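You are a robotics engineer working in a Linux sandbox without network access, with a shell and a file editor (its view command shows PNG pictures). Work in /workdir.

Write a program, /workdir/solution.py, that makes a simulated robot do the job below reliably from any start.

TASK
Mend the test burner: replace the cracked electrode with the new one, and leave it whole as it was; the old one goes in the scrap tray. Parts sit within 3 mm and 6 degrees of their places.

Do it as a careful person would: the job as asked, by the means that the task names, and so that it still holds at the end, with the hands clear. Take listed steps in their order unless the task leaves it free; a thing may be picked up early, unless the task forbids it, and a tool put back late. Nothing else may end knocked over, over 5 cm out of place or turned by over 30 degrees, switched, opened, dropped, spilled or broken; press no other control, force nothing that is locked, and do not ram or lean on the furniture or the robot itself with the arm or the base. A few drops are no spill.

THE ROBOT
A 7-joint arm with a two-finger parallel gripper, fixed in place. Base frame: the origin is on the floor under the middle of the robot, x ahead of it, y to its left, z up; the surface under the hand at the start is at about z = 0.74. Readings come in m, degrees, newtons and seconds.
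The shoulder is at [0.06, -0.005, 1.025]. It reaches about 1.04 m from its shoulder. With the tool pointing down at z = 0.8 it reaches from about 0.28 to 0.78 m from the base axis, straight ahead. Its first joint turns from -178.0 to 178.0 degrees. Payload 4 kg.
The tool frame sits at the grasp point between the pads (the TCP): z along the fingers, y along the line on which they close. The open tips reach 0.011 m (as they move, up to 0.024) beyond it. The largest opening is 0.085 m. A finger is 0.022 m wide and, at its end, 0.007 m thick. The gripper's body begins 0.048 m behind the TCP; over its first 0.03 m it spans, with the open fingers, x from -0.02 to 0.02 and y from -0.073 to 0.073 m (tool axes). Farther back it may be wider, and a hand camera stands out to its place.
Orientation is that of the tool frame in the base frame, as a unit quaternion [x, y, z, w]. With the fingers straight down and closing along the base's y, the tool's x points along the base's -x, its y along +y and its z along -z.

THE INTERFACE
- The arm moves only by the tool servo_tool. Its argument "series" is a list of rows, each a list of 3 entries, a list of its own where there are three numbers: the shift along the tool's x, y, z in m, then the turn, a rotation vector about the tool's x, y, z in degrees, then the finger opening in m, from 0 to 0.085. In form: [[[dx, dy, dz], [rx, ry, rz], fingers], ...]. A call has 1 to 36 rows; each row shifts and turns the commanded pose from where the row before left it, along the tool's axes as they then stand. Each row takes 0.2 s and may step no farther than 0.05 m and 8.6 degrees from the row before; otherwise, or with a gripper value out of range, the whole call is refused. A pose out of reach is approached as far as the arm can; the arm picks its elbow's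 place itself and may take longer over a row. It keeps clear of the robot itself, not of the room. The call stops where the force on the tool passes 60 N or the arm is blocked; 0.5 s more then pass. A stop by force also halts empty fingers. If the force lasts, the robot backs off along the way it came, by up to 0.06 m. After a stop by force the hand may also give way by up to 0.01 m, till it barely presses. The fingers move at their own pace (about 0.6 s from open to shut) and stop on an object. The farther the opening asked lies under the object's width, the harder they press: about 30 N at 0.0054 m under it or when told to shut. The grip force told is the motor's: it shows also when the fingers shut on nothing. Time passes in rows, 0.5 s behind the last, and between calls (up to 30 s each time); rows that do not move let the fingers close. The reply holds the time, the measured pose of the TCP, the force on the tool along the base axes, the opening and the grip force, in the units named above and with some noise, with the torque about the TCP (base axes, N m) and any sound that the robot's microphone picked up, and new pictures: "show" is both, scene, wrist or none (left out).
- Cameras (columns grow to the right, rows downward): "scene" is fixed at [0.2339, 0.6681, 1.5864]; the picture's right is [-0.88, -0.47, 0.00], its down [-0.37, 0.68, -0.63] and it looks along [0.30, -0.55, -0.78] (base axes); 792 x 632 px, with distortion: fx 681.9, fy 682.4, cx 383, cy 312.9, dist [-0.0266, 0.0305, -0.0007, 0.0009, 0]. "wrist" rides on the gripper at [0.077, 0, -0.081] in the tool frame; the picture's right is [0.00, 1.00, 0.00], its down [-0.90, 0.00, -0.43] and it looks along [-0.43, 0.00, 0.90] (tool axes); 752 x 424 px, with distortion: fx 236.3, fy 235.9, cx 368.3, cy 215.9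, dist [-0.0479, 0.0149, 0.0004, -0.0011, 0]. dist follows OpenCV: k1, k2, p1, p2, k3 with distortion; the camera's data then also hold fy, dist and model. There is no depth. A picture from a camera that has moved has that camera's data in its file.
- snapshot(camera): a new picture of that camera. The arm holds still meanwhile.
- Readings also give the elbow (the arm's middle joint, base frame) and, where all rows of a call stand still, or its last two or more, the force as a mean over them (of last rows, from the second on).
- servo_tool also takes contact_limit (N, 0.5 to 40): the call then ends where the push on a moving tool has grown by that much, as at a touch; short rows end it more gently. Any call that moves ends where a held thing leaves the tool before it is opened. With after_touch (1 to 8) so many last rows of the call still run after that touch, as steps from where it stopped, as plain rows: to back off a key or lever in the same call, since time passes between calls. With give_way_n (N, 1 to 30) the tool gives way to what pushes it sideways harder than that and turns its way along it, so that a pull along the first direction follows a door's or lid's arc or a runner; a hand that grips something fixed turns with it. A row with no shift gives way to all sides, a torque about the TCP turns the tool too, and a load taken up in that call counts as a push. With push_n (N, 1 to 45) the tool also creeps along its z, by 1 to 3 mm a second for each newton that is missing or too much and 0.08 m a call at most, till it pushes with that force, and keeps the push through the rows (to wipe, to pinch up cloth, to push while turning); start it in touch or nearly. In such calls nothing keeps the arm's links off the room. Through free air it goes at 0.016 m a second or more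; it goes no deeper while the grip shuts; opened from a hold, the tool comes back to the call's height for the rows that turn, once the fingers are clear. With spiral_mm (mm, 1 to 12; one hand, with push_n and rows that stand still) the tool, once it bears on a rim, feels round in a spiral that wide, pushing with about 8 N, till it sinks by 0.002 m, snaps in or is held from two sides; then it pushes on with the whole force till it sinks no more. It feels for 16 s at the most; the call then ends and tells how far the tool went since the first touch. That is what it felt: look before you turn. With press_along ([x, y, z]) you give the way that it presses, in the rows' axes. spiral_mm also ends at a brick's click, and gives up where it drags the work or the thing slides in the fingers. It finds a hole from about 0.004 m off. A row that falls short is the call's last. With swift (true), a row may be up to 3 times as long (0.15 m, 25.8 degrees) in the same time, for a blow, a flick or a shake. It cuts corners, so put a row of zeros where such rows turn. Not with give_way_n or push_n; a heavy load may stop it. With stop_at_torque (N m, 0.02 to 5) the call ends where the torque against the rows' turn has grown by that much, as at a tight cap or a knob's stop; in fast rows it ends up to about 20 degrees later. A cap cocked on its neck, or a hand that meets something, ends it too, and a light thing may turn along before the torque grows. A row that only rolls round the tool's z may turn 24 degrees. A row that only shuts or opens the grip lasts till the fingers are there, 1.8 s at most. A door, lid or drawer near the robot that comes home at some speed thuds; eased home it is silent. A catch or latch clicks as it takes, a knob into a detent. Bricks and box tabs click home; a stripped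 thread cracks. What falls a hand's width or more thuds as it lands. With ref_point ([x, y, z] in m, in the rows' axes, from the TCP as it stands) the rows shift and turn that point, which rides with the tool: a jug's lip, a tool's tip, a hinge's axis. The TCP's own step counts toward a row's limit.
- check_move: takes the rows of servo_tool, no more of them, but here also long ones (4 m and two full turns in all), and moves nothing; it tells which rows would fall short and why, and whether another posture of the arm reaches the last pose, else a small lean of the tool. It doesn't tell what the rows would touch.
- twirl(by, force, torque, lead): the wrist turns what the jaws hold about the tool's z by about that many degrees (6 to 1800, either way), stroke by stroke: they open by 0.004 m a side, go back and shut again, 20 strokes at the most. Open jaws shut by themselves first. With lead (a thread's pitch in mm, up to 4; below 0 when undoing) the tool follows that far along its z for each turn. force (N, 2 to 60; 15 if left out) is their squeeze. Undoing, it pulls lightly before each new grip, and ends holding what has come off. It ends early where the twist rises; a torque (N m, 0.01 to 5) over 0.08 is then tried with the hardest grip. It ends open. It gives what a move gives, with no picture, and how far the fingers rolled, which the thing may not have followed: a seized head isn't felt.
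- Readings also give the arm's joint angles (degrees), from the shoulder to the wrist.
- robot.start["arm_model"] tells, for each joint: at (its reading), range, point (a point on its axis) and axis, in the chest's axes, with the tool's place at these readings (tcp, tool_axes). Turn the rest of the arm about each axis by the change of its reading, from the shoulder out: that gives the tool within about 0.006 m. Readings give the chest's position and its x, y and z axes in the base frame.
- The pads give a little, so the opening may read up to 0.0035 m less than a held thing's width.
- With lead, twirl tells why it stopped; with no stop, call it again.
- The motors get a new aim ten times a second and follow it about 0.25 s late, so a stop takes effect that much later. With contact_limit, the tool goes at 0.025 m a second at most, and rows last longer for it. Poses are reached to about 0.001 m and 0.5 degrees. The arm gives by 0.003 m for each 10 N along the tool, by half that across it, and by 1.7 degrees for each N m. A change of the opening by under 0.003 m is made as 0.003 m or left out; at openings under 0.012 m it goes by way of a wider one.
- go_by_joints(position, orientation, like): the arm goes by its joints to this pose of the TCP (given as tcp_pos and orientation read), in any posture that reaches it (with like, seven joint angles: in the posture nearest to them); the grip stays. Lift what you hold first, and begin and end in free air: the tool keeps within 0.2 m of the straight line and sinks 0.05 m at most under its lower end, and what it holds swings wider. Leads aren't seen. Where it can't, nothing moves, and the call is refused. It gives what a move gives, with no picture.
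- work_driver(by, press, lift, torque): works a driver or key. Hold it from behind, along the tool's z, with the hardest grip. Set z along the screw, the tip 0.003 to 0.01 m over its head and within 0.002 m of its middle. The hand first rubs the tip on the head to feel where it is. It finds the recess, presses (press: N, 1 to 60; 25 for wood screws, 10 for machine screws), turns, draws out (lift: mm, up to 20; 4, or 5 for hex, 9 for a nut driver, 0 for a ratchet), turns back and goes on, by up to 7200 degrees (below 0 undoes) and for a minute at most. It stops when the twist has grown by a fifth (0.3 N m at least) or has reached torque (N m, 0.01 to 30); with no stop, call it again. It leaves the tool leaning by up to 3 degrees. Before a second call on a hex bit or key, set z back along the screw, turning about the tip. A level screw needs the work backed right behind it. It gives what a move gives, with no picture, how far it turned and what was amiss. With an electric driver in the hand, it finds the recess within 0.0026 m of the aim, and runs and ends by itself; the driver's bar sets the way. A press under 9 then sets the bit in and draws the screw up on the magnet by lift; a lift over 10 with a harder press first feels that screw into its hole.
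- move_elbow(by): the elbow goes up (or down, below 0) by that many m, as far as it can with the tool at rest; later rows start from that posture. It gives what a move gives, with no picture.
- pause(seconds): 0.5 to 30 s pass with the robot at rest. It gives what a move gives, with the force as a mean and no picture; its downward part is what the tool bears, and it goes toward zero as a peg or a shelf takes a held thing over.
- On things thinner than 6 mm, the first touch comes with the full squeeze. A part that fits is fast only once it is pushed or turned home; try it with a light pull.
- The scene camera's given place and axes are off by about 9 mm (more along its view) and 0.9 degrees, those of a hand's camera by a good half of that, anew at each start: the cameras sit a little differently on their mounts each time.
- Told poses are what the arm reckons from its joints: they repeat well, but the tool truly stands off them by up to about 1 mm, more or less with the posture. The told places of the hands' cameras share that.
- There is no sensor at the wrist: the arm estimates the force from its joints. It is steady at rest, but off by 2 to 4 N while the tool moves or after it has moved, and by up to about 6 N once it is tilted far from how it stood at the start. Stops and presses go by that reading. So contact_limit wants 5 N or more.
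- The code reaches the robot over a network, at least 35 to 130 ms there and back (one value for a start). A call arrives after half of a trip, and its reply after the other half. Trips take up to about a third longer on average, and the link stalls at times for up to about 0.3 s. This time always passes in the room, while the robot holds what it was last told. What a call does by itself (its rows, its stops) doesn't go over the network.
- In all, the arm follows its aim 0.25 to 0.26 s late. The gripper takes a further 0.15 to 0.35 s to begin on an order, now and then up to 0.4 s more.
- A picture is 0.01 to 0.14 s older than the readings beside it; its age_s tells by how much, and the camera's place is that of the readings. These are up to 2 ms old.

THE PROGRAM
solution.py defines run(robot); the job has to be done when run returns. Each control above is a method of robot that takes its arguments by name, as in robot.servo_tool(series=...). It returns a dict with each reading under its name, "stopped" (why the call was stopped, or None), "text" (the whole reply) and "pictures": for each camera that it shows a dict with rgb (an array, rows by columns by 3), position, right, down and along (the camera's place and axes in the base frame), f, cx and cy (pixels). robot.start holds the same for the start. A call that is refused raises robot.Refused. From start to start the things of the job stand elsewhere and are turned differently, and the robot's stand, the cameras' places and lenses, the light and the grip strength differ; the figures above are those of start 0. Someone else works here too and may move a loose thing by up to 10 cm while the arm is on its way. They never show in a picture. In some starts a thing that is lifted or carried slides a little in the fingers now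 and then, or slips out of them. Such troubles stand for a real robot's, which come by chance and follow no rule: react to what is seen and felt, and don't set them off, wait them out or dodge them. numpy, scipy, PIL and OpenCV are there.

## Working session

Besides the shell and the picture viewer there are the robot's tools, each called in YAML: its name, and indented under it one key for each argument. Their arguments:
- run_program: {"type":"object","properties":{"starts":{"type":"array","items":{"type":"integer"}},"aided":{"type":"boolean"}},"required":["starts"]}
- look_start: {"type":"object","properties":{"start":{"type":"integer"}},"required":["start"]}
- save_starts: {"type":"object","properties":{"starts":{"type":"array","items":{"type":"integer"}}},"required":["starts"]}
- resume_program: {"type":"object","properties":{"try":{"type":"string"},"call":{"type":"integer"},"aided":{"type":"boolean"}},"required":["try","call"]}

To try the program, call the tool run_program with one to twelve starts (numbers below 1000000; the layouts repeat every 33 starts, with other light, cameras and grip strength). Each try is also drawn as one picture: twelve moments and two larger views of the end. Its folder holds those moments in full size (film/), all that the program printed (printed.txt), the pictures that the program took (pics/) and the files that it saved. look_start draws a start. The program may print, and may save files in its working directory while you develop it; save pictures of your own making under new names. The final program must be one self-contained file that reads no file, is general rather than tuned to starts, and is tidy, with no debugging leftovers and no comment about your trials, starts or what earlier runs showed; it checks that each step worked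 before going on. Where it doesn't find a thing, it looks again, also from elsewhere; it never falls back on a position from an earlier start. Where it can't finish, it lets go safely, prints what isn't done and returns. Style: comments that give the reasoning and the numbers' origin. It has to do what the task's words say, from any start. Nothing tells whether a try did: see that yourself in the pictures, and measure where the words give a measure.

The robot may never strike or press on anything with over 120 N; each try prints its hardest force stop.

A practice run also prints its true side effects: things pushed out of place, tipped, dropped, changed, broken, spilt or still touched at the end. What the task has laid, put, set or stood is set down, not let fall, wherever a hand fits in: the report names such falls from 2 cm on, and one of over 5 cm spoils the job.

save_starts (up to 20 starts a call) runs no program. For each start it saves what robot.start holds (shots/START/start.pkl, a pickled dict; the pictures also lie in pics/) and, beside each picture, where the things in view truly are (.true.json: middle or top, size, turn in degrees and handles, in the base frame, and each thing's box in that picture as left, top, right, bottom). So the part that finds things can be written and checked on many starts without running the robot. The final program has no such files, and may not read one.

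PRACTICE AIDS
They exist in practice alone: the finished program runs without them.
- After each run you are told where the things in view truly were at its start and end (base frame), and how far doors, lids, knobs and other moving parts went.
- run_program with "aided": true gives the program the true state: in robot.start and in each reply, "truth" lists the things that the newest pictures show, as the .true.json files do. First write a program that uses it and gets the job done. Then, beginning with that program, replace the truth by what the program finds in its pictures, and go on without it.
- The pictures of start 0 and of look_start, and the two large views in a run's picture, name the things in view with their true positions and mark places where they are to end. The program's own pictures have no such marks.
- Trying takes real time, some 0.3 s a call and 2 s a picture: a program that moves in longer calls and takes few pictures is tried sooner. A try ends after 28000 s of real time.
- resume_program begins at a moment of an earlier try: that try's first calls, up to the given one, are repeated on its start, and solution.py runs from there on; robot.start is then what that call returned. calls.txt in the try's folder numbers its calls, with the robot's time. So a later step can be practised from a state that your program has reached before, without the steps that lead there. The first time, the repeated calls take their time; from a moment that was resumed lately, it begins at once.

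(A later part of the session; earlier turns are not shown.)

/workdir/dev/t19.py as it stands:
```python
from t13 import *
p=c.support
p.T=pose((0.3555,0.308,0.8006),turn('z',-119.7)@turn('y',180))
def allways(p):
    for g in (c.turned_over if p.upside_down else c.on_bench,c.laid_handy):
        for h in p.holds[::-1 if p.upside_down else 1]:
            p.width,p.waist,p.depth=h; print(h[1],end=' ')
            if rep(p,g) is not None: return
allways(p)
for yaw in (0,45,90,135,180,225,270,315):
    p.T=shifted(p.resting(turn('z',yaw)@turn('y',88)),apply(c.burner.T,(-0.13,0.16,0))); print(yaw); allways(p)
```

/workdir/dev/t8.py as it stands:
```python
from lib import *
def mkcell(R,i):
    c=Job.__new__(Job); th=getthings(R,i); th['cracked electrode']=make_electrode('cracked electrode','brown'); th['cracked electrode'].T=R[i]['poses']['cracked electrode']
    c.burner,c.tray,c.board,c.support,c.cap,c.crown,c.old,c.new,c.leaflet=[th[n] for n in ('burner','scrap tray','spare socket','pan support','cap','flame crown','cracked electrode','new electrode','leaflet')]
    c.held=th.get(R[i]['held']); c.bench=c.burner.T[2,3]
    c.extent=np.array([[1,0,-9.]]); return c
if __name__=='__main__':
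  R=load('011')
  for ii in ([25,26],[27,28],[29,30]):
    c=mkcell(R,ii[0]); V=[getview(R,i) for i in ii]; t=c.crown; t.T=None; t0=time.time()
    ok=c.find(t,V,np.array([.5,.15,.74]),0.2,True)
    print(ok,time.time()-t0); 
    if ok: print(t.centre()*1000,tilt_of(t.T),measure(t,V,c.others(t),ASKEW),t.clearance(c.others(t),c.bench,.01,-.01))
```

```bash
cd /workdir/dev; cat p4_vision.py
```

```text
# ----------------------------------------------------------------------------
# Pictures
# ----------------------------------------------------------------------------
BENCH_COLOUR = np.array([59.0, 119.0, 94.0])  # each picture is balanced to this


def ramp(value, start, end):
    return np.clip((value - start) / (end - start), 0, 1)


class Mount:
    """How a camera truly sits, relative to its told place."""

    def __init__(self):
        self.T = np.eye(4)


class View:
    """A picture, freed of distortion and colour cast, and the hand that is in it."""

    def __init__(self, picture, mount, hand):
        self.mount, self.hand = mount, hand
        axes = np.c_[picture["right"], picture["down"], picture["along"]]
        self.told = pose(picture["position"], Rotation.from_matrix(axes).as_matrix())
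        self.focal = np.array([picture["f"], picture.get("fy", picture["f"])])
        self.middle = np.array([picture["cx"], picture["cy"]])
        self.size = picture["rgb"].shape[1::-1]
        matrix = np.vstack([np.c_[np.diag(self.focal), self.middle], UP])
        maps = cv2.initUndistortRectifyMap(matrix, np.array(picture.get("dist", [0.0] * 5)), None,
                                           matrix, self.size, cv2.CV_32FC1)
        image = cv2.remap(picture["rgb"].astype(np.float32), *maps, cv2.INTER_CUBIC,
                          borderMode=cv2.BORDER_REPLICATE)
        image = np.maximum(cv2.GaussianBlur(image, (0, 0), 0.6), 0)
        r, g, b = image.transpose(2, 0, 1)
        mat = (g - r > 0.2 * (g + r) + 5) & (g > b)
        if mat.sum() > 1000:
            image *= np.float32(BENCH_COLOUR / np.median(image[mat], axis=0))
        self.image = image
        self.colours = self._colours()

    def _colours(self):
        """How far each pixel belongs to each colour, from 0 to 1.

        The hues keep their ratios in shade (the mat's green is 0.33); light and
        dark overlap, since a gloss on black is as bright as white in shade.
        Ceramic is as pale as steel, and so comes with its brightness and warmth.
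        """
        r, g, b = self.image.transpose(2, 0, 1)
        green = (g - r) / (g + r + 10)
        bench = ramp(green, 0.13, 0.23) * ramp(g - b, -3, 3)
        red = ramp(green, -0.18, -0.3)
        warmth = (r - b) / (r + b + 10) * (1 - red)
        brass = ramp(warmth, 0.22, 0.36)
        other = (1 - bench) * (1 - red)
        grey = other * (1 - brass)
        pale = grey * ramp(g, 65, 105)
        return {"bench": bench, "red": red, "other": other,
                "brass": brass, "brown": ramp(warmth, 0.1, 0.22),
                "pale": pale, "dark": grey * ramp(g, 140, 95),
                "ceramic": np.dstack([pale, g, 2.5 * (r - b)])}

    @property
    def camera(self):
        return self.told @ self.mount.T

    @property
    def eye(self):
        return self.camera[:3, 3]

    def project(self, points):
        local = apply(inverse(self.camera), points)
        spots = self.focal * local[..., :2] / np.maximum(local[..., 2:], 1e-4) + self.middle
        return np.clip(spots, -3e4, 3e4)

    def shows(self, points, margin=6):
        spots = self.project(points)
        return np.all((spots > margin) & (spots < np.array(self.size) - margin), axis=-1)

    def sample(self, layer, points):
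        """The layer's values at the points; 0 outside the picture."""
        spots = self.project(points).astype(np.float32).reshape(-1, 2)
        values = np.zeros((len(spots),) + layer.shape[2:], np.float32)
        for k in range(0, len(spots), 30000):  # remap takes no longer rows
            values[k:k + 30000] = cv2.remap(layer, spots[None, k:k + 30000], None,
                                            cv2.INTER_LINEAR)[0]
        return values.reshape(points.shape[:-1] + layer.shape[2:])

    def uncovered(self, bodies, above=-np.inf):
        """1 where neither the hand shows nor a solid that rises above this height."""
        covered = np.zeros(self.size[::-1], np.uint8)
        for body in bodies + [self.hand]:
            for solid in body.solids:
                corners = apply(body.T, solid.outline())
                if corners[:, 2].max() > above:
                    self._paint(covered, corners)
        return np.float32(cv2.dilate(covered, np.ones((3, 3), np.uint8)) == 0)

    def _paint(self, canvas, corners, near=0.02):
        depth = apply(inverse(self.camera), corners)[:, 2] - near
        front = depth > 0
        if front.any():
            share = (depth[front, None] / (depth[front, None] - depth[~front]))[..., None]
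            cuts = corners[front, None] * (1 - share) + corners[~front] * share
            spots = self.project(np.vstack([corners[front], cuts.reshape(-1, 3)]))
            cv2.fillConvexPoly(canvas, cv2.convexHull(np.int32(spots + 0.5)), 1)


# ----------------------------------------------------------------------------
# Finding a thing roughly, by the colours on both sides of its silhouette
# ----------------------------------------------------------------------------
def grid(middle, radius, step):
    """Level places round middle."""
    line = np.arange(-np.floor(radius / step), np.floor(radius / step) + 1) * step
    x, y = (v.ravel() for v in np.meshgrid(line, line))
    return np.c_[x, y, 0 * x][np.hypot(x, y) <= radius] + middle


def cue_layers(thing, views, others, above=-np.inf):
    layers = []
    for view in views:
        free = view.uncovered(others, above)
        layers += [(view, solids, np.dstack([free, view.colours[colour]]))
                   for colour, solids in thing.cues]
    return layers


def likeness(thing, T, layers, shifts=np.zeros((1, 3))):
    """For each shift of the pose T: up to 1 where the pictures show the thing.

    What is covered counts for nothing, but half of the rim has to be seen.
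    """
    total, seen, count = np.zeros(len(shifts)), np.zeros(len(shifts)), 0
    for view, solids, layer in layers:
        if view.shows(apply(T, thing.wireframe[::7])).any():
            points, _, inward = Body(solids, T).rim(view.eye, 1.5 * thing.grain, thing.grain)
            inner, outer = (view.sample(layer, points + side * inward + shifts[:, None])
                            for side in (1, -1))
            free, step = inner[..., 0] * outer[..., 0], inner - outer
            shading = ramp(np.linalg.norm(step[..., 2:], axis=-1), 8, 24)
            total += (free * (step[..., 1] + inner[..., 1] * outer[..., 1] * shading)).sum(1)
            seen += free.sum(1)
            count += len(points)
    return total / np.maximum(seen, max(count / 2, 1))


def sift(T, layers, shifts):
    """Those shifts of the pose T at which the thing's core has its colour.

    A few views may disagree, as something unknown may stand in their way.
    """
    ayes, noes = np.zeros((2, len(shifts)), int)
    for view, solids, layer in layers:
        core = apply(T, [point for solid in solids for point in solid.core()])
        free, colour = view.sample(layer, core + shifts[:, None]).transpose(2, 0, 1)[:2]
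        seen, coloured = free.mean(1) > 0.3, (colour * free).sum(1) > 0.3 * free.sum(1)
        ayes, noes = ayes + (seen & coloured), noes + (seen & ~coloured)
        keep = noes <= len(layers) // 4
        shifts, ayes, noes = shifts[keep], ayes[keep], noes[keep]
    return shifts[ayes > 2 * noes]


def candidates(thing, layers, places, rests):
    """Poses of the thing with their likeness, the best first.

    The silhouette is drawn once for each tile of places, since it hardly
    changes within a quarter of the way to the camera.
    """
    found = []
    tile = 0.5 * min(view.eye[2] - places[:, 2].mean() for view, _, _ in layers)
    for rest in rests:
        here = sift(rest, layers, places)
        cells = np.floor((here[:, :2] - here[:, :2].min(0, initial=9)) / tile) @ [1000, 1]
        for cell in np.unique(cells):
            some = here[cells == cell]
            middle = some.mean(0)
            scores = likeness(thing, shifted(rest, middle), layers, some - middle)
            found.append((scores.max(), shifted(rest, some[scores.argmax()])))
    return best_first(found)


def best_first(entries):
    return sorted(entries, key=lambda entry: -entry[0])


def climb(thing, layers, T):
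    """Tilt, turn and shift the pose T in ever finer steps while its likeness grows."""
    cube = np.array(list(itertools.product(range(-2, 3), repeat=3))) * thing.grain
    for step, shifts in ((20, cube), (10, cube / 2), (4, cube / 3)):
        best = -1
        for _ in range(5):
            pivot, tries = pose(apply(T, thing.middle)), []
            for by in np.vstack([np.eye(3), -np.eye(3), 0 * UP]):
                other = pivot @ twist(np.r_[0, 0, 0, np.radians(step) * by]) @ inverse(pivot) @ T
                scores = likeness(thing, other, layers, shifts)
                tries.append((scores.max(), shifted(other, shifts[scores.argmax()])))
            if best_first(tries)[0][0] <= best:
                break
            best, T = best_first(tries)[0]
    return best, T


# ----------------------------------------------------------------------------
# Measuring a pose finely, by laying the model's edges on the picture's
# ----------------------------------------------------------------------------
class Trace:
    """A body's edge points, each with the picture's edge nearest to it."""

    def __init__(self, view, body, others, reach):
        self.view, self.body = view, body
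        pixel = np.linalg.norm(body.T[:3, 3] - view.eye) / view.focal[0]
        if getattr(body, "rim_only", False):
            points, directions, _ = body.rim(view.eye, 2.5 * pixel, 0.4 * pixel)
        else:
            points, directions = body.edges(view.eye, 2.5 * pixel)
        seen = view.shows(points)
        for other in others + [body]:
            if other.solids:
                seen &= ~other.hides(points, view.eye, 0.15 * MM if other is body else -1.5 * pixel)
        points, directions = points[seen], directions[seen]
        spots = view.project(points)
        along = unit(view.project(points + 1e-4 * directions) - spots)
        self.points = apply(inverse(body.T), points)
        self.normals = along[:, ::-1] * [1, -1]
        self.spots, self.weights = spots, np.zeros(len(spots))
        if len(spots):
            offsets, strengths = self._nearest_edges(spots, along, reach)
            self.spots = spots + offsets[:, None] * self.normals
            self.weights = ramp(strengths, 4, 16)  # the grain makes up to 4 grey levels a pixel

    def _nearest_edges(self, spots, along, reach):
        offsets = np.arange(-reach - 1, reach + 1.01, 0.5)
        lines = spots[:, None] + offsets[:, None] * self.normals[:, None]
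        profile = np.mean([cv2.remap(self.view.image, np.float32(lines + k * along[:, None]), None,
                                     cv2.INTER_CUBIC) for k in (-1.2, 0, 1.2)], axis=0)
        slope = np.linalg.norm(profile[:, 2:] - profile[:, :-2], axis=2)
        before, at, after = slope[:, :-2], slope[:, 1:-1], slope[:, 2:]
        offsets = offsets[2:-2]
        peaks = (at > before) & (at >= after)
        worth = peaks * at * np.exp(-0.5 * (offsets / (0.6 * reach)) ** 2)
        best = np.arange(len(spots)), worth.argmax(1)
        a, b, c = before[best], at[best], after[best]
        finer = np.clip(0.25 * (a - c) / np.minimum(a - 2 * b + c, -1e-6), -0.25, 0.25)
        return offsets[best[1]] + finer, b * peaks[best]

    def misses(self):
        """How far, in pixels, each picture edge lies from the model's."""
        spots = self.view.project(apply(self.body.T, self.points))
        return ((self.spots - spots) * self.normals).sum(1)

    def slopes(self, frame):
        """The edges' motion in pixels for a twist of the body in this frame."""
        camera, points = self.view.camera, apply(self.body.T, self.points)
        local = apply(inverse(camera), points)
        sideways = self.normals * self.view.focal / local[:, 2:]
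        inward = -(sideways * local[:, :2]).sum(1) / local[:, 2]
        pull = np.c_[sideways, inward] @ camera[:3, :3].T @ frame[:3, :3]
        return np.c_[pull, np.cross(apply(inverse(frame), points), pull)]


class Freedom:
    """How far a body or a mount may be from where it is believed to be.

    The spreads are in mm along, then in degrees about, the axes of frame.
    """

    def __init__(self, owner, spreads, frame=np.eye(4)):
        self.owner, self.frame, self.start = owner, frame, owner.T
        self.spreads = np.r_[np.multiply(spreads[:3], MM), np.radians(spreads[3:])]
        self.moved = np.zeros(6)

    def slopes(self, trace):
        if self.owner is trace.body:
            return trace.slopes(self.frame @ twist(self.moved))
        if self.owner is trace.view.mount:
            return -trace.slopes(trace.view.camera)
        return np.zeros((len(trace.points), 6))

    def move(self, by):
        self.moved = untwist(twist(self.moved) @ twist(by))
        if isinstance(self.owner, Mount):
            self.owner.T = self.start @ twist(self.moved)
        else:
            self.owner.T = self.frame @ twist(self.moved) @ inverse(self.frame) @ self.start


def adjust(traces, freedoms, slack):
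    """Least squares over the freedoms; misses beyond slack pixels count little."""
    spreads = np.concatenate([freedom.spreads for freedom in freedoms])
    for _ in range(3):
        misses = np.concatenate([trace.misses() for trace in traces])
        weights = np.concatenate([trace.weights for trace in traces]) / (1 + (misses / slack) ** 2)
        slopes = spreads * np.block([[freedom.slopes(trace) for freedom in freedoms]
                                     for trace in traces])
        moved = np.concatenate([freedom.moved for freedom in freedoms]) / np.maximum(spreads, 1e-9)
        change = np.linalg.solve(slopes.T @ (weights[:, None] * slopes) + np.eye(len(spreads)),
                                 slopes.T @ (weights * misses) - moved * (spreads > 0))
        for freedom, by in zip(freedoms, (change * spreads).reshape(-1, 6)):
            freedom.move(by)


def agreement(traces):
    """The share of the model's edges in sight that the pictures have too."""
    hits = np.concatenate([(np.abs(t.misses()) < 0.9) & (t.weights > 0.15) for t in traces])
    return hits.sum() / max(len(hits), 20)


def measure(thing, views, others, spreads, frame=None, reaches=(4, 3, 2, 2)):
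    """Correct the thing's pose from the views and return the agreement."""
    freedom = Freedom(thing, spreads, pose(thing.centre()) if frame is None else frame)
    for reach in reaches:
        traces = [Trace(view, thing, others + [view.hand], reach) for view in views]
        adjust(traces, [freedom], reach / 3)
    return agreement(traces)


def turn_to_mark(thing, views, others, step):
    """Turn the thing about its axis, by a multiple of step, to where its mark shows, if it does."""
    colour, points = thing.mark
    poses = [thing.T @ level(0, 0, 0, yaw) for yaw in np.arange(0, 360, step)]
    spots = np.array([apply(T, np.multiply(points, MM)) for T in poses])
    shown = np.max([view.sample(view.colours[colour] * view.uncovered(others), spots).mean(1)
                    for view in views], axis=0)
    plain = shown.max() - np.median(shown) > 0.2
    if plain:
        thing.T = poses[shown.argmax()]
    return plain
```

```bash
cd /workdir/dev; cat p5_cell.py; cat hooks.py
```

```text
# ----------------------------------------------------------------------------
# The bench: what stands where, and moves of the hand that keep clear of it
# ----------------------------------------------------------------------------
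ON_A_TOP = (4, 4, 0.3, 0.2, 0.2, 6)  # spreads for a thing that rests on a known top
ASKEW = (4, 4, 4, 6, 6, 6)
VIEWING_HEIGHT = 0.14  # the finger tips then pass 25 mm over the whole burner
SEARCH_SPOTS = [(0, 0), (-0.1, -0.2), (0.12, -0.25), (-0.1, 0.2), (0.12, 0.25), (0, -0.45),
                (0, 0.45)]  # from the burner; each pair of pictures covers 0.2 m round its spot


class Cell:
    def __init__(self, robot):
        self.robot, self.arm, self.mount = robot, Arm(robot), Mount()
        self.burner, self.tray, self.board = make_burner(), make_tray(), make_board()
        self.support, self.cap, self.crown = make_support(), make_cap(), make_crown()
        self.old = make_electrode("cracked electrode", "brown")
        self.new = make_electrode("new electrode", "ceramic")
        self.leaflet, self.bench = make_leaflet(0), BENCH_HEIGHT
        self.held, self.in_hand = None, None  # the part in the fingers, and its pose there
        self.told_mounts = []

    @property
    def things(self):
        return [self.burner, self.tray, self.board, self.leaflet,
                self.support, self.cap, self.crown, self.old, self.new]

    @property
    def electrodes(self):
        return self.old, self.new

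    def others(self, *but):
        return [thing for thing in self.things
                if thing.T is not None and thing is not self.held and thing not in but]

    def seat(self, part):
        return self.burner.T @ part.seat

    def is_on_bench(self, thing):
        return thing.heights().min() < self.bench + 3 * MM

    def look(self):
        """A wrist picture with the arm at rest; the hand's pose comes from the camera's."""
        arm = self.arm
        arm.move(rest=1, look=True)
        view = View(arm.reply["pictures"]["wrist"], self.mount, None)
        self.told_mounts.append(untwist(inverse(arm.tool) @ view.told))
        view.gap = arm.gap
        view.hand = make_hand(view.told @ inverse(twist(np.mean(self.told_mounts, 0))), arm.gap)
        if self.held:
            self.held.T = view.hand.T @ self.in_hand
        return view

    # -- moving ---------------------------------------------------------------
    def is_clear(self, tool, hand):
        """The arm cuts corners by 5 mm; carrying, by 2 mm, but the part may slide down."""
        margin = 9 * MM if self.held else 12 * MM
        bodies = [(hand, tool)] + ([(self.held, tool @ self.in_hand)] if self.held else [])
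        for body, body.T in bodies:
            if body.clearance(self.others(), self.bench, margin, 0.99 * margin) < margin:
                return False
        return True

    def travel(self, goal, opening=None):
        """Go straight across, over what is in the way, and down to the goal.

        Where the arm cannot follow, it tries with its elbow up and its fingers down.
        """
        arm, stops = self.arm, [goal]
        for tries_left in (2, 1, 0):
            try:
                for stop in stops:
                    arm.move(*self.route(stop, opening), step=0.015 if self.held else 0.04,
                             opening=opening)
                break
            except FellShort:
                if not tries_left:
                    raise
                arm.raise_elbow(0.0)
                stops = [pose(goal[:3, 3], tool_axes(lean_and_yaw(goal[:3, :3])[1])), goal]
        arm.raise_elbow()
        if arm.aim[2, 3] > goal[2, 3] + 0.5 * MM:
            arm.move(goal, step=0.015)

    def route(self, goal, opening):
        """The corners of the way to over the goal.

        The empty hand keeps to one height.  A part is carried close over
        whatever lies under it, so that it would not fall far.
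        """
        arm = self.arm
        wider = max((opening or 0) - arm.gap, 0)
        hand = make_hand(None, min(arm.gap, opening or 1), wider, whole=True)
        lowest = (min if self.held else max)(arm.aim[2, 3], goal[2, 3])
        heights = lowest + np.arange(0, 0.3, 0.003 if self.held else 0.015)
        way, levels, k = arm.way([goal], 0.006), [], 0
        for T in way:
            while not self.is_clear(at_height(T, heights[k]), hand):
                k += 1
                if k == len(heights):
                    raise Setback("no clear way for the hand")
            while k > 0 and self.is_clear(at_height(T, heights[k - 1]), hand):
                k -= 1
            levels.append(k)
        levels = maximum_filter1d(levels, 3 if self.held else 2 * len(levels) + 1)
        steps = np.r_[True, np.diff(levels) != 0, True]
        return [at_height(way[k], heights[levels[k]]) for k in np.flatnonzero(steps[:-1] | steps[1:])]

    def look_from(self, place, side, height=VIEWING_HEIGHT):
        """Look down on a place, from nearer the robot if the hand cannot be over it.

        side is the hand's yaw counted from the place's bearing: at 180 the
        camera is on the far side, at 90 on the robot's right.
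        """
        arm = self.arm
        bearing = arm.bearing(place)
        outward = turn("z", bearing)[:, 0]
        hand = make_hand(None, arm.gap, whole=True)
        for far in np.arange(max((place - arm.shoulder) @ outward, 0.35), 0.33, -0.02):
            x, y, _ = arm.shoulder + far * outward
            tool = pose((x, y, self.bench + height), tool_axes(bearing + side))
            if arm.strain(tool) < 0.95 and self.is_clear(tool, hand):
                break
        self.travel(tool)
        return self.look()

    # -- the survey -----------------------------------------------------------
    def survey(self):
        views = self.find_burner()
        self.bench = self.burner.T[2, 3]
        middle = self.burner.T[:3, 3]
        leaflet = self.leaflet = make_leaflet(yaw_of(self.burner.T))
        self.choose(leaflet, views, self.level_poses(leaflet, views, grid(middle, 0.5, 0.012)),
                    ON_A_TOP, 0.45)
        left = self.burner.T[:3, 1]
        views += [self.look_from(middle + shift * left, 180, 0.2) for shift in (-0.2, 0.2)]
        self.map_bench(views)
        for thing in (leaflet, self.board):
            self.find(thing, views, middle, 0.45)
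        for thing in (self.tray, self.new):
            if not self.find(thing, views, middle, 0.45):
                self.locate(thing)

    def find_burner(self):
        """Try where the scene picture suggests, then look along the bench with the hand."""
        arm, whole = self.arm, make_whole_burner()
        places = grid(np.r_[arm.shoulder[:2], self.bench], 0.78, whole.grain)
        places = places[(places[:, 0] > 0) & (np.hypot(*(places - arm.shoulder).T[:2]) > 0.3)]
        view = View(self.robot.start["pictures"]["scene"], Mount(), make_hand(arm.tool, arm.gap))
        for bearing in (0, 45, -45, None):
            layers = cue_layers(whole, [view], [])
            for score, T in candidates(whole, layers, places, whole.rests)[:1]:
                views = score > 0.5 and self.calibrate(T[:3, 3])
                if views:
                    return views
            if bearing is not None:
                spot = arm.shoulder + turn("z", bearing)[:, 0] / 2
                arm.swing_toward(spot)
                view = self.look_from(spot, 180, 0.32)
        raise Lost("the burner was not found")

    def calibrate(self, place):
        """Measure the burner and the wrist camera's true mount together.

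        The mount is off by up to 20 mm, and the parts have about 1 mm of play.
        Seen from several sides the burner must stay in one place, and the
        pads must be where the hand has them.  Returns the views, if all agree.
        """
        burner, whole = self.burner, make_whole_burner()
        parts = [self.support, self.cap, self.crown, self.old]
        views, traces, rests = [], [], whole.rests
        self.arm.swing_toward(place)
        for side, height in ((180, 0.28), (90, 0.2), (90, 0.15), (180, 0.15), (270, 0.18)):
            views.append(self.look_from(place, side, height))
            layers = cue_layers(whole, views[-1:], [])
            found = candidates(whole, layers, grid(place, 0.07, 0.004), rests)
            if not found or found[0][0] < 0.45:
                return None
            trace, T = self.trace_burner(views[-1], found[0][1], parts)
            traces.append(trace)
            place, rests = np.r_[T[:2, 3], self.bench], [level(0, 0, 0, yaw_of(T))]
        burner.T = shifted(rests[0], place)
        mount = Freedom(self.mount, (10, 10, 10, 0.7, 0.7, 0.7))
        freedom = Freedom(burner, (30, 30, 1, 0.2, 0.2, 10), pose(place))
        for slack in (30, 10, 3, 1):
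            adjust(traces, [mount, freedom], slack)
        turn_to_mark(burner, views, [], 180)

        # With the fingers down, a higher camera over a higher burner looks the same,
        # but for the pads.
        def pads(reach):
            return [Trace(view, make_pad_edges(view.hand.T, view.gap), [], reach) for view in views]

        rough, up, scores = self.mount.T, views[0].told[2, :3], {}
        for rise in np.arange(-0.02, 0.021, 0.001):
            self.mount.T = shifted(rough, rise * up)
            scores[rise] = agreement(pads(2))
        rise = max(scores, key=scores.get)
        self.mount.T, burner.T = shifted(rough, rise * up), shifted(burner.T, rise * UP)
        freedoms = [Freedom(self.mount, (3, 3, 3, 0.5, 0.5, 0.5)),
                    Freedom(burner, (3, 3, 3, 0.2, 0.2, 2), pose(place))]
        for reach in (4, 3, 2, 2):
            hiding = [Body(part.solids, self.seat(part)) for part in parts]
            traces = [Trace(view, burner, hiding + [view.hand], reach) for view in views]
            adjust(traces + pads(reach), freedoms, reach / 3)
        if agreement(traces) < 0.55 or agreement(pads(2)) < 0.6:
            self.mount.T, burner.T = np.eye(4), None
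            return None
        burner.T = level(*burner.T[:3, 3], yaw_of(burner.T))
        for part in parts:
            part.T = self.seat(part)
        return views

    def trace_burner(self, view, rough, parts):
        """The burner's edges in one picture, and the pose that fits them alone."""
        burner, tries = self.burner, []
        toward = (view.eye - rough[:3, 3]) / (view.eye - rough[:3, 3])[2]
        for yaw, rise in itertools.product((-6, 0, 6), (-0.012, 0, 0.012)):
            burner.T = shifted(rough, rise * toward) @ level(0, 0, 0, yaw)
            hiding = [Body(part.solids, self.seat(part)) for part in parts[:3]]
            score = measure(burner, [view], hiding, (5, 5, 10, 0.5, 0.5, 5), reaches=(7, 5, 3, 2))
            tries.append((score, Trace(view, burner, hiding + [view.hand], 2), burner.T))
        burner.T = None
        return max(tries, key=lambda entry: entry[0])[1:]

    def map_bench(self, views):
        """Note the bench's extent, and the places that were not seen to be bare mat."""
        cells = grid(self.burner.T[:3, 3], 0.55, 0.005)
        green, seen = np.zeros((2, len(cells)))
        for view in views:
            free = view.uncovered(self.others())
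            green += view.sample(view.colours["bench"] * free, cells)
            seen += view.sample(free, cells)
        bare = (seen > 0.5) & (green > 0.7 * seen)
        self.extent = ConvexHull(cells[bare, :2]).equations
        self.not_bare = cKDTree(cells[~bare, :2])

    def from_edge(self, places):
        return -(places[:, :2] @ self.extent[:, :2].T + self.extent[:, 2]).max(1)

    # -- finding things -------------------------------------------------------
    def places(self, thing, middle, radius):
        """Places on the bench, each at the height of the top that is there."""
        places = grid(np.r_[middle[:2], self.bench], radius, thing.grain)
        places = places[self.from_edge(places) > 0.01]
        if isinstance(thing, Part):
            tops = [(self.burner, 0), (self.burner, 1), (self.board, 0), (self.tray, 0)]
            for body, solid in ((b, b.solids[k]) for b, k in tops if b.T is not None):
                local = apply(inverse(body.T), places)[:, :2]
                over = np.all((local > solid.low[:2]) & (local < solid.high[:2]), 1)
                places[over, 2] = self.bench + solid.high[2]
        return places

    def level_poses(self, thing, views, places):
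        """The likeliest poses in which the thing would rest on a top."""
        found = []
        for height in np.unique(places[:, 2]):
            layers = cue_layers(thing, views, self.others(thing), height + MM)
            found += candidates(thing, layers, places[places[:, 2] == height], thing.rests)
        return [T for score, T in best_first(found)[:12] if score > 0.25]

    def askew_poses(self, thing, views, places):
        """The likeliest poses at any height and tilt, as on an edge or on another part.

        The leaflet has pictures of the parts, and the support's hub looks like the cap.
        """
        layers = cue_layers(thing, views, [other for other in self.others(thing)
                                           if other in (self.leaflet, self.support)])
        places = np.vstack([places + rise * UP for rise in np.arange(0, 0.045, 2 * thing.grain)])
        found = [climb(thing, layers, T)
                 for _, T in candidates(thing, layers, places, thing.rests)[:6]]
        return [T for score, T in found if score > 0.25]

    def choose(self, thing, views, poses, spreads, least):
        """Give the thing the pose that the views bear out best, if they do so well enough.

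        A part has to touch something, and must not be inside anything.
        """
        others, tries, before = self.others(thing), [], thing.T
        layers = cue_layers(thing, views, [])
        for thing.T in poses:
            edges = measure(thing, views, others, spreads, reaches=(9, 6, 4, 3, 2, 2))
            colour = likeness(thing, thing.T, layers)[0]
            gap = thing.clearance(others, self.bench, 4 * MM, -4 * MM)
            if edges >= least and colour > 0.2 and abs(gap) < 3.5 * MM:
                tries.append((edges + colour, thing.T))
        thing.T = best_first(tries)[0][1] if tries else before
        return bool(tries)

    def find(self, thing, views, middle, radius, fallen=False):
        """Right poses bear out 70 % of the edges and more, wrong ones hardly 60 %."""
        places, before = self.places(thing, middle, radius), thing.T
        poses = self.level_poses(thing, views, places) + [before] * (before is not None)
        if fallen:
            poses.append(self.seat(thing))
        found = self.choose(thing, views, poses, ON_A_TOP, 0.68)
        if fallen and thing in self.electrodes:
            # At a wholly free tilt, too much on the burner looks like so small a thing.
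            found = found or self.choose(thing, views, poses, ASKEW, 0.68)
        elif fallen and not (found and self.is_on_bench(thing)):
            poses += self.askew_poses(thing, views, places)
            found = self.choose(thing, views, poses, ASKEW, 0.58)
        if found:
            thing.keep_turn(before)
            if thing.mark:
                self.read_mark(thing, views)
        return found

    def read_mark(self, thing, views):
        if turn_to_mark(thing, views, self.others(thing), 2):
            measure(thing, views, self.others(thing), (1, 1, 0, 0, 0, 3))

    def locate(self, thing):
        """Look for a thing where it was last, then all round the burner.

        What shows at the side of the pictures is looked at again from over it.
        """
        before = thing.T
        spots = [] if before is None else [thing.centre()] * 2
        spots += [apply(self.burner.T, (u, v, 0)) for u, v in SEARCH_SPOTS]
        for k, spot in enumerate(spots):
            thing.T = None
            if self.look_for(thing, spot, 0.2, (200, 90) if k % 2 else (120, 240)) and (
                    np.hypot(*(thing.centre() - spot)[:2]) < 0.04
                    or self.look_for(thing, thing.centre(), 0.04, (240, 120))):
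                thing.keep_turn(before)
                return
        thing.T = None
        raise Lost(f"the {thing.name} was not found")

    def look_for(self, thing, spot, radius, sides):
        views = [self.look_from(spot, side) for side in sides]
        return self.find(thing, views, spot, radius, fallen=isinstance(thing, Part))

    def sighting(self, thing, view):
        """The share of the thing's known place that is in sight, and its likeness there."""
        layers = cue_layers(thing, [view], self.others(thing) + [self.held] * bool(self.held))
        in_sight = view.sample(layers[0][2], apply(thing.T, thing.wireframe))[:, 0].mean()
        return in_sight, likeness(thing, thing.T, layers)[0]

    def keep_track(self, view, needed=None):
        """Follow what stood on the bench and is plainly gone; True if someone has moved it.

        A thing that is needed now is found anew in any case.
        """
        moved = False
        for thing in self.others(self.burner, self.leaflet):
            before, (in_sight, like) = thing.centre(), self.sighting(thing, view)
            gone = self.is_on_bench(thing) and in_sight > 0.8 and like < 0.3
            if gone or thing is needed:
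                if not self.find(thing, [view], before, 0.13) and thing is needed:
                    self.locate(thing)
                    return True
                moved |= np.linalg.norm(thing.centre() - before) > 5 * MM
        return moved


# ======================= development hooks (not in the final file) =======================
import pickle, time, traceback, functools
_LOG=open('log.txt','w'); _REC=[]; _S=dict(job=None,truth={},npic=0,depth=0,t0=time.process_time())
np.set_printoptions(precision=2,suppress=True,linewidth=200)
def _say(*a):
    j=_S['job']; t=j.arm.reply['time'] if j and hasattr(j,'arm') else 0
    print(f"{t:6.1f} c{_S.get('calls',0):<3} p{len(_REC)-1:<3}",' '*_S['depth'],*a,file=_LOG,flush=True)
def _fmt(T):
    j=_S['job']
    if T is None: return 'None'
    B=j.burner.T if j.burner.T is not None else np.eye(4)
    L=inverse(B)@T
    return f"uvz={L[:3,3]*1000} yaw={yaw_of(L):.1f} tilt={tilt_of(L):.1f}"
_NAMES={'cap':'enamel cap'}
def _err(th):
    t=_S['truth'].get(_NAMES.get(th.name,th.name))
    if t is None or th.T is None: return ''
    return f" ERR={(th.centre()-t['centre'])*1000} true yaw={t['yaw']} tilt={t['tilt']}"
def _wrap(owner,name,before=None,after=None):
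    f=owner[name] if isinstance(owner,dict) else getattr(owner,name)
    @functools.wraps(f)
    def g(*a,**k):
        if before: before(*a,**k)
        _S['depth']+=1
        try: r=f(*a,**k)
        except Setback as e:
            if not getattr(e,'said',0): e.said=1; _say('SETBACK',name,e)
            raise
        finally: _S['depth']-=1
        if after: after(r,*a,**k)
        return r
    if isinstance(owner,dict): owner[name]=g
    else: setattr(owner,name,g)
def _onread(r,arm,reply):
    _S['calls']=_S.get('calls',-1)+1
    for t in reply.get('truth',[]):
        if 'centre' in t: _S['truth'][t['name']]=t
    if reply.get('stopped') and 'as much as' not in reply['stopped']: _say('stopped:',reply['stopped'][:90],reply['force'])
    for l in reply['text'].split('\n'):
        if l.split(':')[0] not in ('time','tcp_pos','orientation','force','ft_torque','finger_gap','finger_force','joint angles','elbow','chest position','chest axes','truth',"joints allow a turn about the tool's z of",'mean force','stopped') and l.strip() and not l.startswith('stopped in'): _say('TEXT',l[:150])
def _onlook(v,job):
    r=dict(job.arm.reply); p=dict(r['pictures']['wrist']); p['rgb']=cv2.imencode('.png',p['rgb'])[1]; r['pictures']={'wrist':p}
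    r.update(hand=v.hand.T,mount=job.mount.T,poses={t.name:t.T for t in job.things},held=job.held and job.held.name,in_hand=job.in_hand,call=_S['calls'],bench=job.bench)
    _REC.append(r); v.index=len(_REC)-1
def _onmeasure(r,thing,views,others,spreads,frame=None,reaches=None):
    if reaches and reaches[0]==7: return
    if reaches and r<0.5: return
    d=''
    if _S['job'].held is thing: _S.setdefault('ws',[]).append(r); return
    _say('measure',thing.name,[getattr(v,'index',None) for v in views],f"{r:.2f}",_fmt(thing.T),f"moved={(thing.centre()-_S['c0'])*1000}",d,_err(thing))
_wrap(Arm,'_read',after=_onread); _wrap(Cell,'look',after=_onlook)
_wrap(globals(),'measure',before=lambda th,*a,**k:_S.update(c0=th.centre()),after=_onmeasure)
_wrap(globals(),'turn_to_mark',after=lambda r,th,*a:_say('mark',th.name,f"{r:.2f}",_fmt(th.T)))
_wrap(Cell,'calibrate',after=lambda r,j,p:_say('calibrate',bool(r),untwist(j.mount.T)[:3]*1000,np.degrees(untwist(j.mount.T)[3:]),None if j.burner.T is None else (j.burner.T[:3,3]*1000,round(yaw_of(j.burner.T),2))))
_wrap(Cell,'choose',after=lambda r,j,th,*a:_say('choose',th.name,r,_fmt(th.T),_err(th)))
_wrap(Cell,'locate',before=lambda j,th:_say('LOCATE',th.name))
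_wrap(Cell,'keep_track',after=lambda r,j,v,*a:r and (_say('MOVED seen'),print('moved seen',len(_REC)-1)))
_wrap(Cell,'travel')
import os
_CH=dict(p=CHAOS,rng=None,armed=False)
_travel=Cell.travel; _move=Arm.move
def _ctravel(self,goal,opening=None):
    if _CH['rng'] is None: _CH['rng']=np.random.default_rng(int(abs(self.robot.start['joint angles'][0]*1e3+self.robot.start.get('pictures',{}).get('wrist',{}).get('f',0)*1e3))+SEED)
    _CH['armed']=bool(self.held) and _CH['rng'].random()<_CH['p'].get(self.held.name,_CH['p'].get('*',0)) and _CH.get('n',0)<_CH['p'].get('max',99) and _CH.get(self.held.name,0)<_CH['p'].get('each',99)
    return _travel(self,goal,opening)
_mv=_move
def _move(self,*goals,**k):
    r=_mv(self,*goals,**k)
    if goals:
        m=np.linalg.norm(goals[-1][:3,3]-self.tool[:3,3])*1000
        if m>1.6 and not r: _say('MISS %.1f'%m,k,self.reply['force'])
        if r and not self.reply['stopped']: _say('MISS untold touch %.1f'%m)
    return r
def _cmove(self,*goals,**k):
    if _CH['armed']:
        _CH['armed']=False; _CH['n']=_CH.get('n',0)+1
        w=self.way(goals,k['step']); xy=np.array([T[:2,3] for T in w]); d=np.linalg.norm(xy-xy[0],axis=1)
        want=_CH['rng'].uniform(0.05,0.95)*d.max(); n=int(np.argmax(d>=want))
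        j=_S['job']
        if _CH['p'].get('edge'):
            w=self.way(goals,0.004); L=np.array([apply(inverse(j.burner.T)@T@j.in_hand,j.held.middle)[:2] for T in w]); e=np.max(np.abs(L)-(0.065,0.069),axis=1)
            want=_CH['rng'].uniform(*_CH['p']['edge']); n=int(np.argmin(np.abs(e-want)))
            if abs(e[n]-want)>0.005 or n<1: _CH['n']-=1; return _move(self,*goals,**k)
            w=w[:n+1][::-4][::-1]; w=[None]+w; n=len(w)-1
        _CH[j.held.name]=_CH.get(j.held.name,0)+1; _move(self,*w[1:n+1],step=1.0); _say('CHAOS drop',j.held.name,_fmt(self.tool@j.in_hand)); print('chaos',j.held.name)
        _move(self,opening=min(j.held.width+0.02,0.085),rest=5); _move(self,opening=0.0,rest=1) if False else None
        self.gap=j.held.width+0.02
        raise Setback('chaos drop')
    return _move(self,*goals,**k)
Cell.travel=_ctravel; Arm.move=_cmove
_wrap(Job,'transfer',before=lambda j,p,g:_say('=== TRANSFER',p.name,g.__name__,f"cpu={time.process_time()-_S['t0']:.0f}"))
def _onplan(r,j,p,g):
    r=r[1]
    if r is None: _say('plan None'); return
    T=p.T@r; l,y=lean_and_yaw(T[:3,:3]); w=apply(inverse(r),p.waist)*1000
    _say('plan',f"w={p.width*1000:.0f} rel yaw={(y-j.arm.bearing(T[:3,3]))%360:.0f} lean={np.degrees(np.linalg.norm(l)):.0f} aside={-w[0]:.1f} depth={tip_reach(p.width)*1000-w[2]:.1f} strain={j.arm.strain(T):.2f}")
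_wrap(Job,'plan',after=lambda *a:_S.get('quiet') or _onplan(*a))
_wrap(Job,'laid_handy',before=lambda *a:_S.update(quiet=1),after=lambda r,*a:(_S.update(quiet=0),_say('plan handy',np.round([c for c,_ in r],1))))
_wrap(Job,'lower',after=lambda r,j,p,goal,*a:_say('lowered to',_fmt(goal),f'height={r*1000:.1f}','force',j.arm.reply['force']))
def _onwatch(r,j,v,*a,**k):
    th=j.held; H=j.in_hand; _say('grip',th.name,[v.index],' '.join(f'{s:.2f}' for s in _S.pop('ws',[])),_fmt(th.T),f"inhand waist={apply(H,th.waist)*1000} gap={v.gap}",_err(th))
_wrap(Job,'watch_grip',after=_onwatch)
for _n in ('pick','place','inspect','confirm','free_hand','work'): _wrap(Job,_n,before=lambda j,*a,_n=_n:_n!='confirm' and _say(_n))
_run=run; _init=Job.__init__
def _newinit(self,robot): _S['job']=self; _init(self,robot)
Job.__init__=_newinit
def run(robot):
    try: _run(robot)
    except Exception: print(traceback.format_exc()[-300:]); _say(traceback.format_exc())
    _say('END',f"cpu={time.process_time()-_S['t0']:.0f}")
    pickle.dump(_REC,open('log.pkl','wb'))
```

```bash
cd /workdir/dev; export OMP_NUM_THREADS=1; timeout 200 python3 -u t19.py 034_start49 12 2>&1 | head -60
```

```text
[-0.04 -0.04  0.02] pan support turned_over 0.3s lean at pick 50.0 cam down aside 0.0 depth 10.0 goal tilt 88.0 lean 42.0 strain 0.33 0.68 [-155.98  175.07   49.67]
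0
[0.   0.   0.06] pan support on_bench None 2.6s
[0.04 0.04 0.02] pan support on_bench None 0.3s
[ 0.04 -0.04  0.02] pan support on_bench None 0.3s
[-0.04  0.04  0.02] pan support on_bench None 10.0s
[-0.04 -0.04  0.02] pan support on_bench None 15.8s
[0.   0.   0.06] pan support laid_handy None 34.4s
[0.04 0.04 0.02] pan support laid_handy None 3.4s
[ 0.04 -0.04  0.02] pan support laid_handy 4.2s lean at pick 57.0 cam up aside -9.0 depth 2.5 goal tilt 88.0 lean 57.0 strain 0.71 0.58 [-160.01  190.19   49.67]
45
[0.   0.   0.06] pan support on_bench None 0.8s
[0.04 0.04 0.02] pan support on_bench None 0.1s
[ 0.04 -0.04  0.02] pan support on_bench None 0.1s
[-0.04  0.04  0.02] pan support on_bench None 5.2s
[-0.04 -0.04  0.02] pan support on_bench None 4.0s
[0.   0.   0.06] pan support laid_handy None 26.2s
[0.04 0.04 0.02] pan support laid_handy None 2.7s
[ 0.04 -0.04  0.02] pan support laid_handy None 2.6s
[-0.04  0.04  0.02] 
```

```bash
cd /workdir; ls runs | tail -8; ls runs/$(ls runs | tail -1); grep -n "def crowding_cost" -A58 final.py | head -80; cat dev/mkresume.py dev/brief.sh dev/ed.py
```

```text
034_start47
034_start48
034_start49
034_start50
034_start51
035_start49
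036_start49
037_start49
calls.txt
film
film.png
log.pkl
log.txt
pics
printed.txt
solution.py
1518:    def crowding_cost(self, hand, tool, part):
1519-        """Under 1 mm of clearance will not do; from 4 mm on more is of no use."""
1520-        least = 4 * MM
1521-        for rise in (0, 0.03):
1522-            hand.T = shifted(tool, rise * way_up(tool))
1523-            least = hand.clearance(self.others(part), self.bench, least, MM)
1524-            if least <= MM:
1525-                return np.inf
1526-        return 0.35 * (4 - least / MM) ** 2
1527-
1528-    def best_goal(self, part, hand, grasp, goals, start):
1529-        """The cost and the pose of the best goal for this grasp.
1530-
1531-        Once the part is held, the fingers may as well be the first to touch down.
1532-        """
1533-        tools = np.array([T for _, T in goals]) @ grasp
1534-        turning = 1 - tools[:, :3, 1] @ start[:3, 1]
1535-        costs = np.array([cost for cost, _ in goals]) + self.posture_cost(tools) + 0.3 * turning
1536-        best = (np.inf, None)
1537-        for k in np.argsort(costs):
1538-            if costs[k] >= best[0]:
1539-                break
1540-            tool = shifted(tools[k], 1.5 * MM * UP) if self.held else tools[k]
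1541-            total = costs[k] + self.crowding_cost(hand, tool, part)
1542-            if total < best[0]:
1543-                best = (total, goals[k][1])
1544-        return best
1545-
1546-    def swept_hand(self, part):
1547-        """All that the fingers pass through in gripping the part, but for the last 2 mm."""
1548-        return make_hand(None, part.width + 0.004, FINGER_ROOM - 0.004, whole=True)
1549-
1550-    def plan(self, part, goals):
1551-        """The cost and the pose, in the part's frame, of the best grasp for one of the goals."""
1552-        hand = self.swept_hand(part)
1553-        poses, costs = grasps(part)
1554-        costs = costs + self.posture_cost(part.T @ poses)
1555-        poses, costs = poses[costs < np.inf], costs[costs < np.inf]
1556-        bounds = costs + np.min([cost + self.posture_cost(T @ poses) for cost, T in goals], axis=0)
1557-        best = (np.inf, None)
1558-        for k in np.argsort(bounds):
1559-            if bounds[k] >= best[0] - 0.3:
1560-                break
1561-            tool = part.T @ poses[k]
1562-            total = costs[k] + self.crowding_cost(hand, tool, part)
1563-            hand.T = tool
1564-            if total + bounds[k] - costs[k] < best[0] and hand.clearance([part], most=MM) >= MM:
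1565-                total += self.best_goal(part, hand, poses[k], goals, tool)[0]
1566-                if total < best[0]:
1567-                    best = (total, poses[k])
1568-        return best
1569-
1570-    # -- picking and placing --------------------------------------------------
1571-    def transfer(self, part, goals):
1572-        """Take the part to its goal, or to where it can be gripped better."""
1573-        self.doubted, self.lay = part, part.T[:3, :3]
1574-        ways = [goals, self.turned_over if part.upside_down else self.on_bench, self.laid_handy]
1575-        for goals, hold in itertools.product(ways, part.holds[::-1 if part.upside_down else 1]):
1576-            part.width, part.waist, part.depth = hold
# mkresume.py RUN picture doubted-name : appends the believed state to solution.py (dev only)
from t8 import *
import model0,base64,zlib
R=load(sys.argv[1]); i=int(sys.argv[2]); c=mkcell(R,7); c.map_bench([getview(R,k) for k in range(7)])
S=dict(poses={k:None if v is None else v.tolist() for k,v in R[i]['poses'].items()},mount=R[-1]['mount'].tolist(),bench=float(R[-1]['bench']),extent=c.extent.tolist(),nb=np.int16(c.not_bare.data*1000).tolist(),model=model0.MODEL,doubted=sys.argv[3])
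blob=base64.b64encode(zlib.compress(repr(S).encode())).decode()
open('/workdir/solution.py','a').write(f'''
import base64,zlib
_ST=eval(zlib.decompress(base64.b64decode("{blob}")))
_init2=Job.__init__
def _init3(self,robot):
    robot.start["arm_model"]=_ST["model"]; _init2(self,robot)
    for t in self.things:
        T=_ST["poses"].get(t.name); t.T=None if T is None else np.array(T)
        if t.name==_ST["doubted"]: self.doubted=t
    self.mount.T=np.array(_ST["mount"]); self.bench=_ST["bench"]; self.extent=np.array(_ST["extent"]); self.not_bare=cKDTree(np.array(_ST["nb"])/1000); self.surveyed=True
    self.arm.opening=self.arm.gap
    if self.doubted.T is not None: self.doubted.T=shifted(self.doubted.T,[0,0,-0.04])
Job.__init__=_init3
''')
#!/bin/bash
# brief.sh RUNGLOB : the story after each drop
for f in /workdir/runs/$1/log.txt; do echo "## $f"; grep -h "CHAOS\|choose\|SETB\|MOVED\|TEXT\|TRANS\|plan" $f | awk '/CHAOS|SETB|MOVED/{n=7} n>0{print; n--}' | grep -v "chaos drop\|plan None" | sed 's/  */ /g; s/ yaw=[-0-9.]*//g; s/c[0-9]* p/p/; s/cpu=[0-9]*//; s/^ *[0-9.]* //' | cut -c1-140; done
def sub(f,a,b):
    s=open(f).read(); assert s.count(a)==1,(f,a,s.count(a)); open(f,'w').write(s.replace(a,b))
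def between(f,a,b,new):
    s=open(f).read(); i=s.index(a); j=s.index(b,i) if b else len(s); open(f,'w').write(s[:i]+new+s[j:])
```

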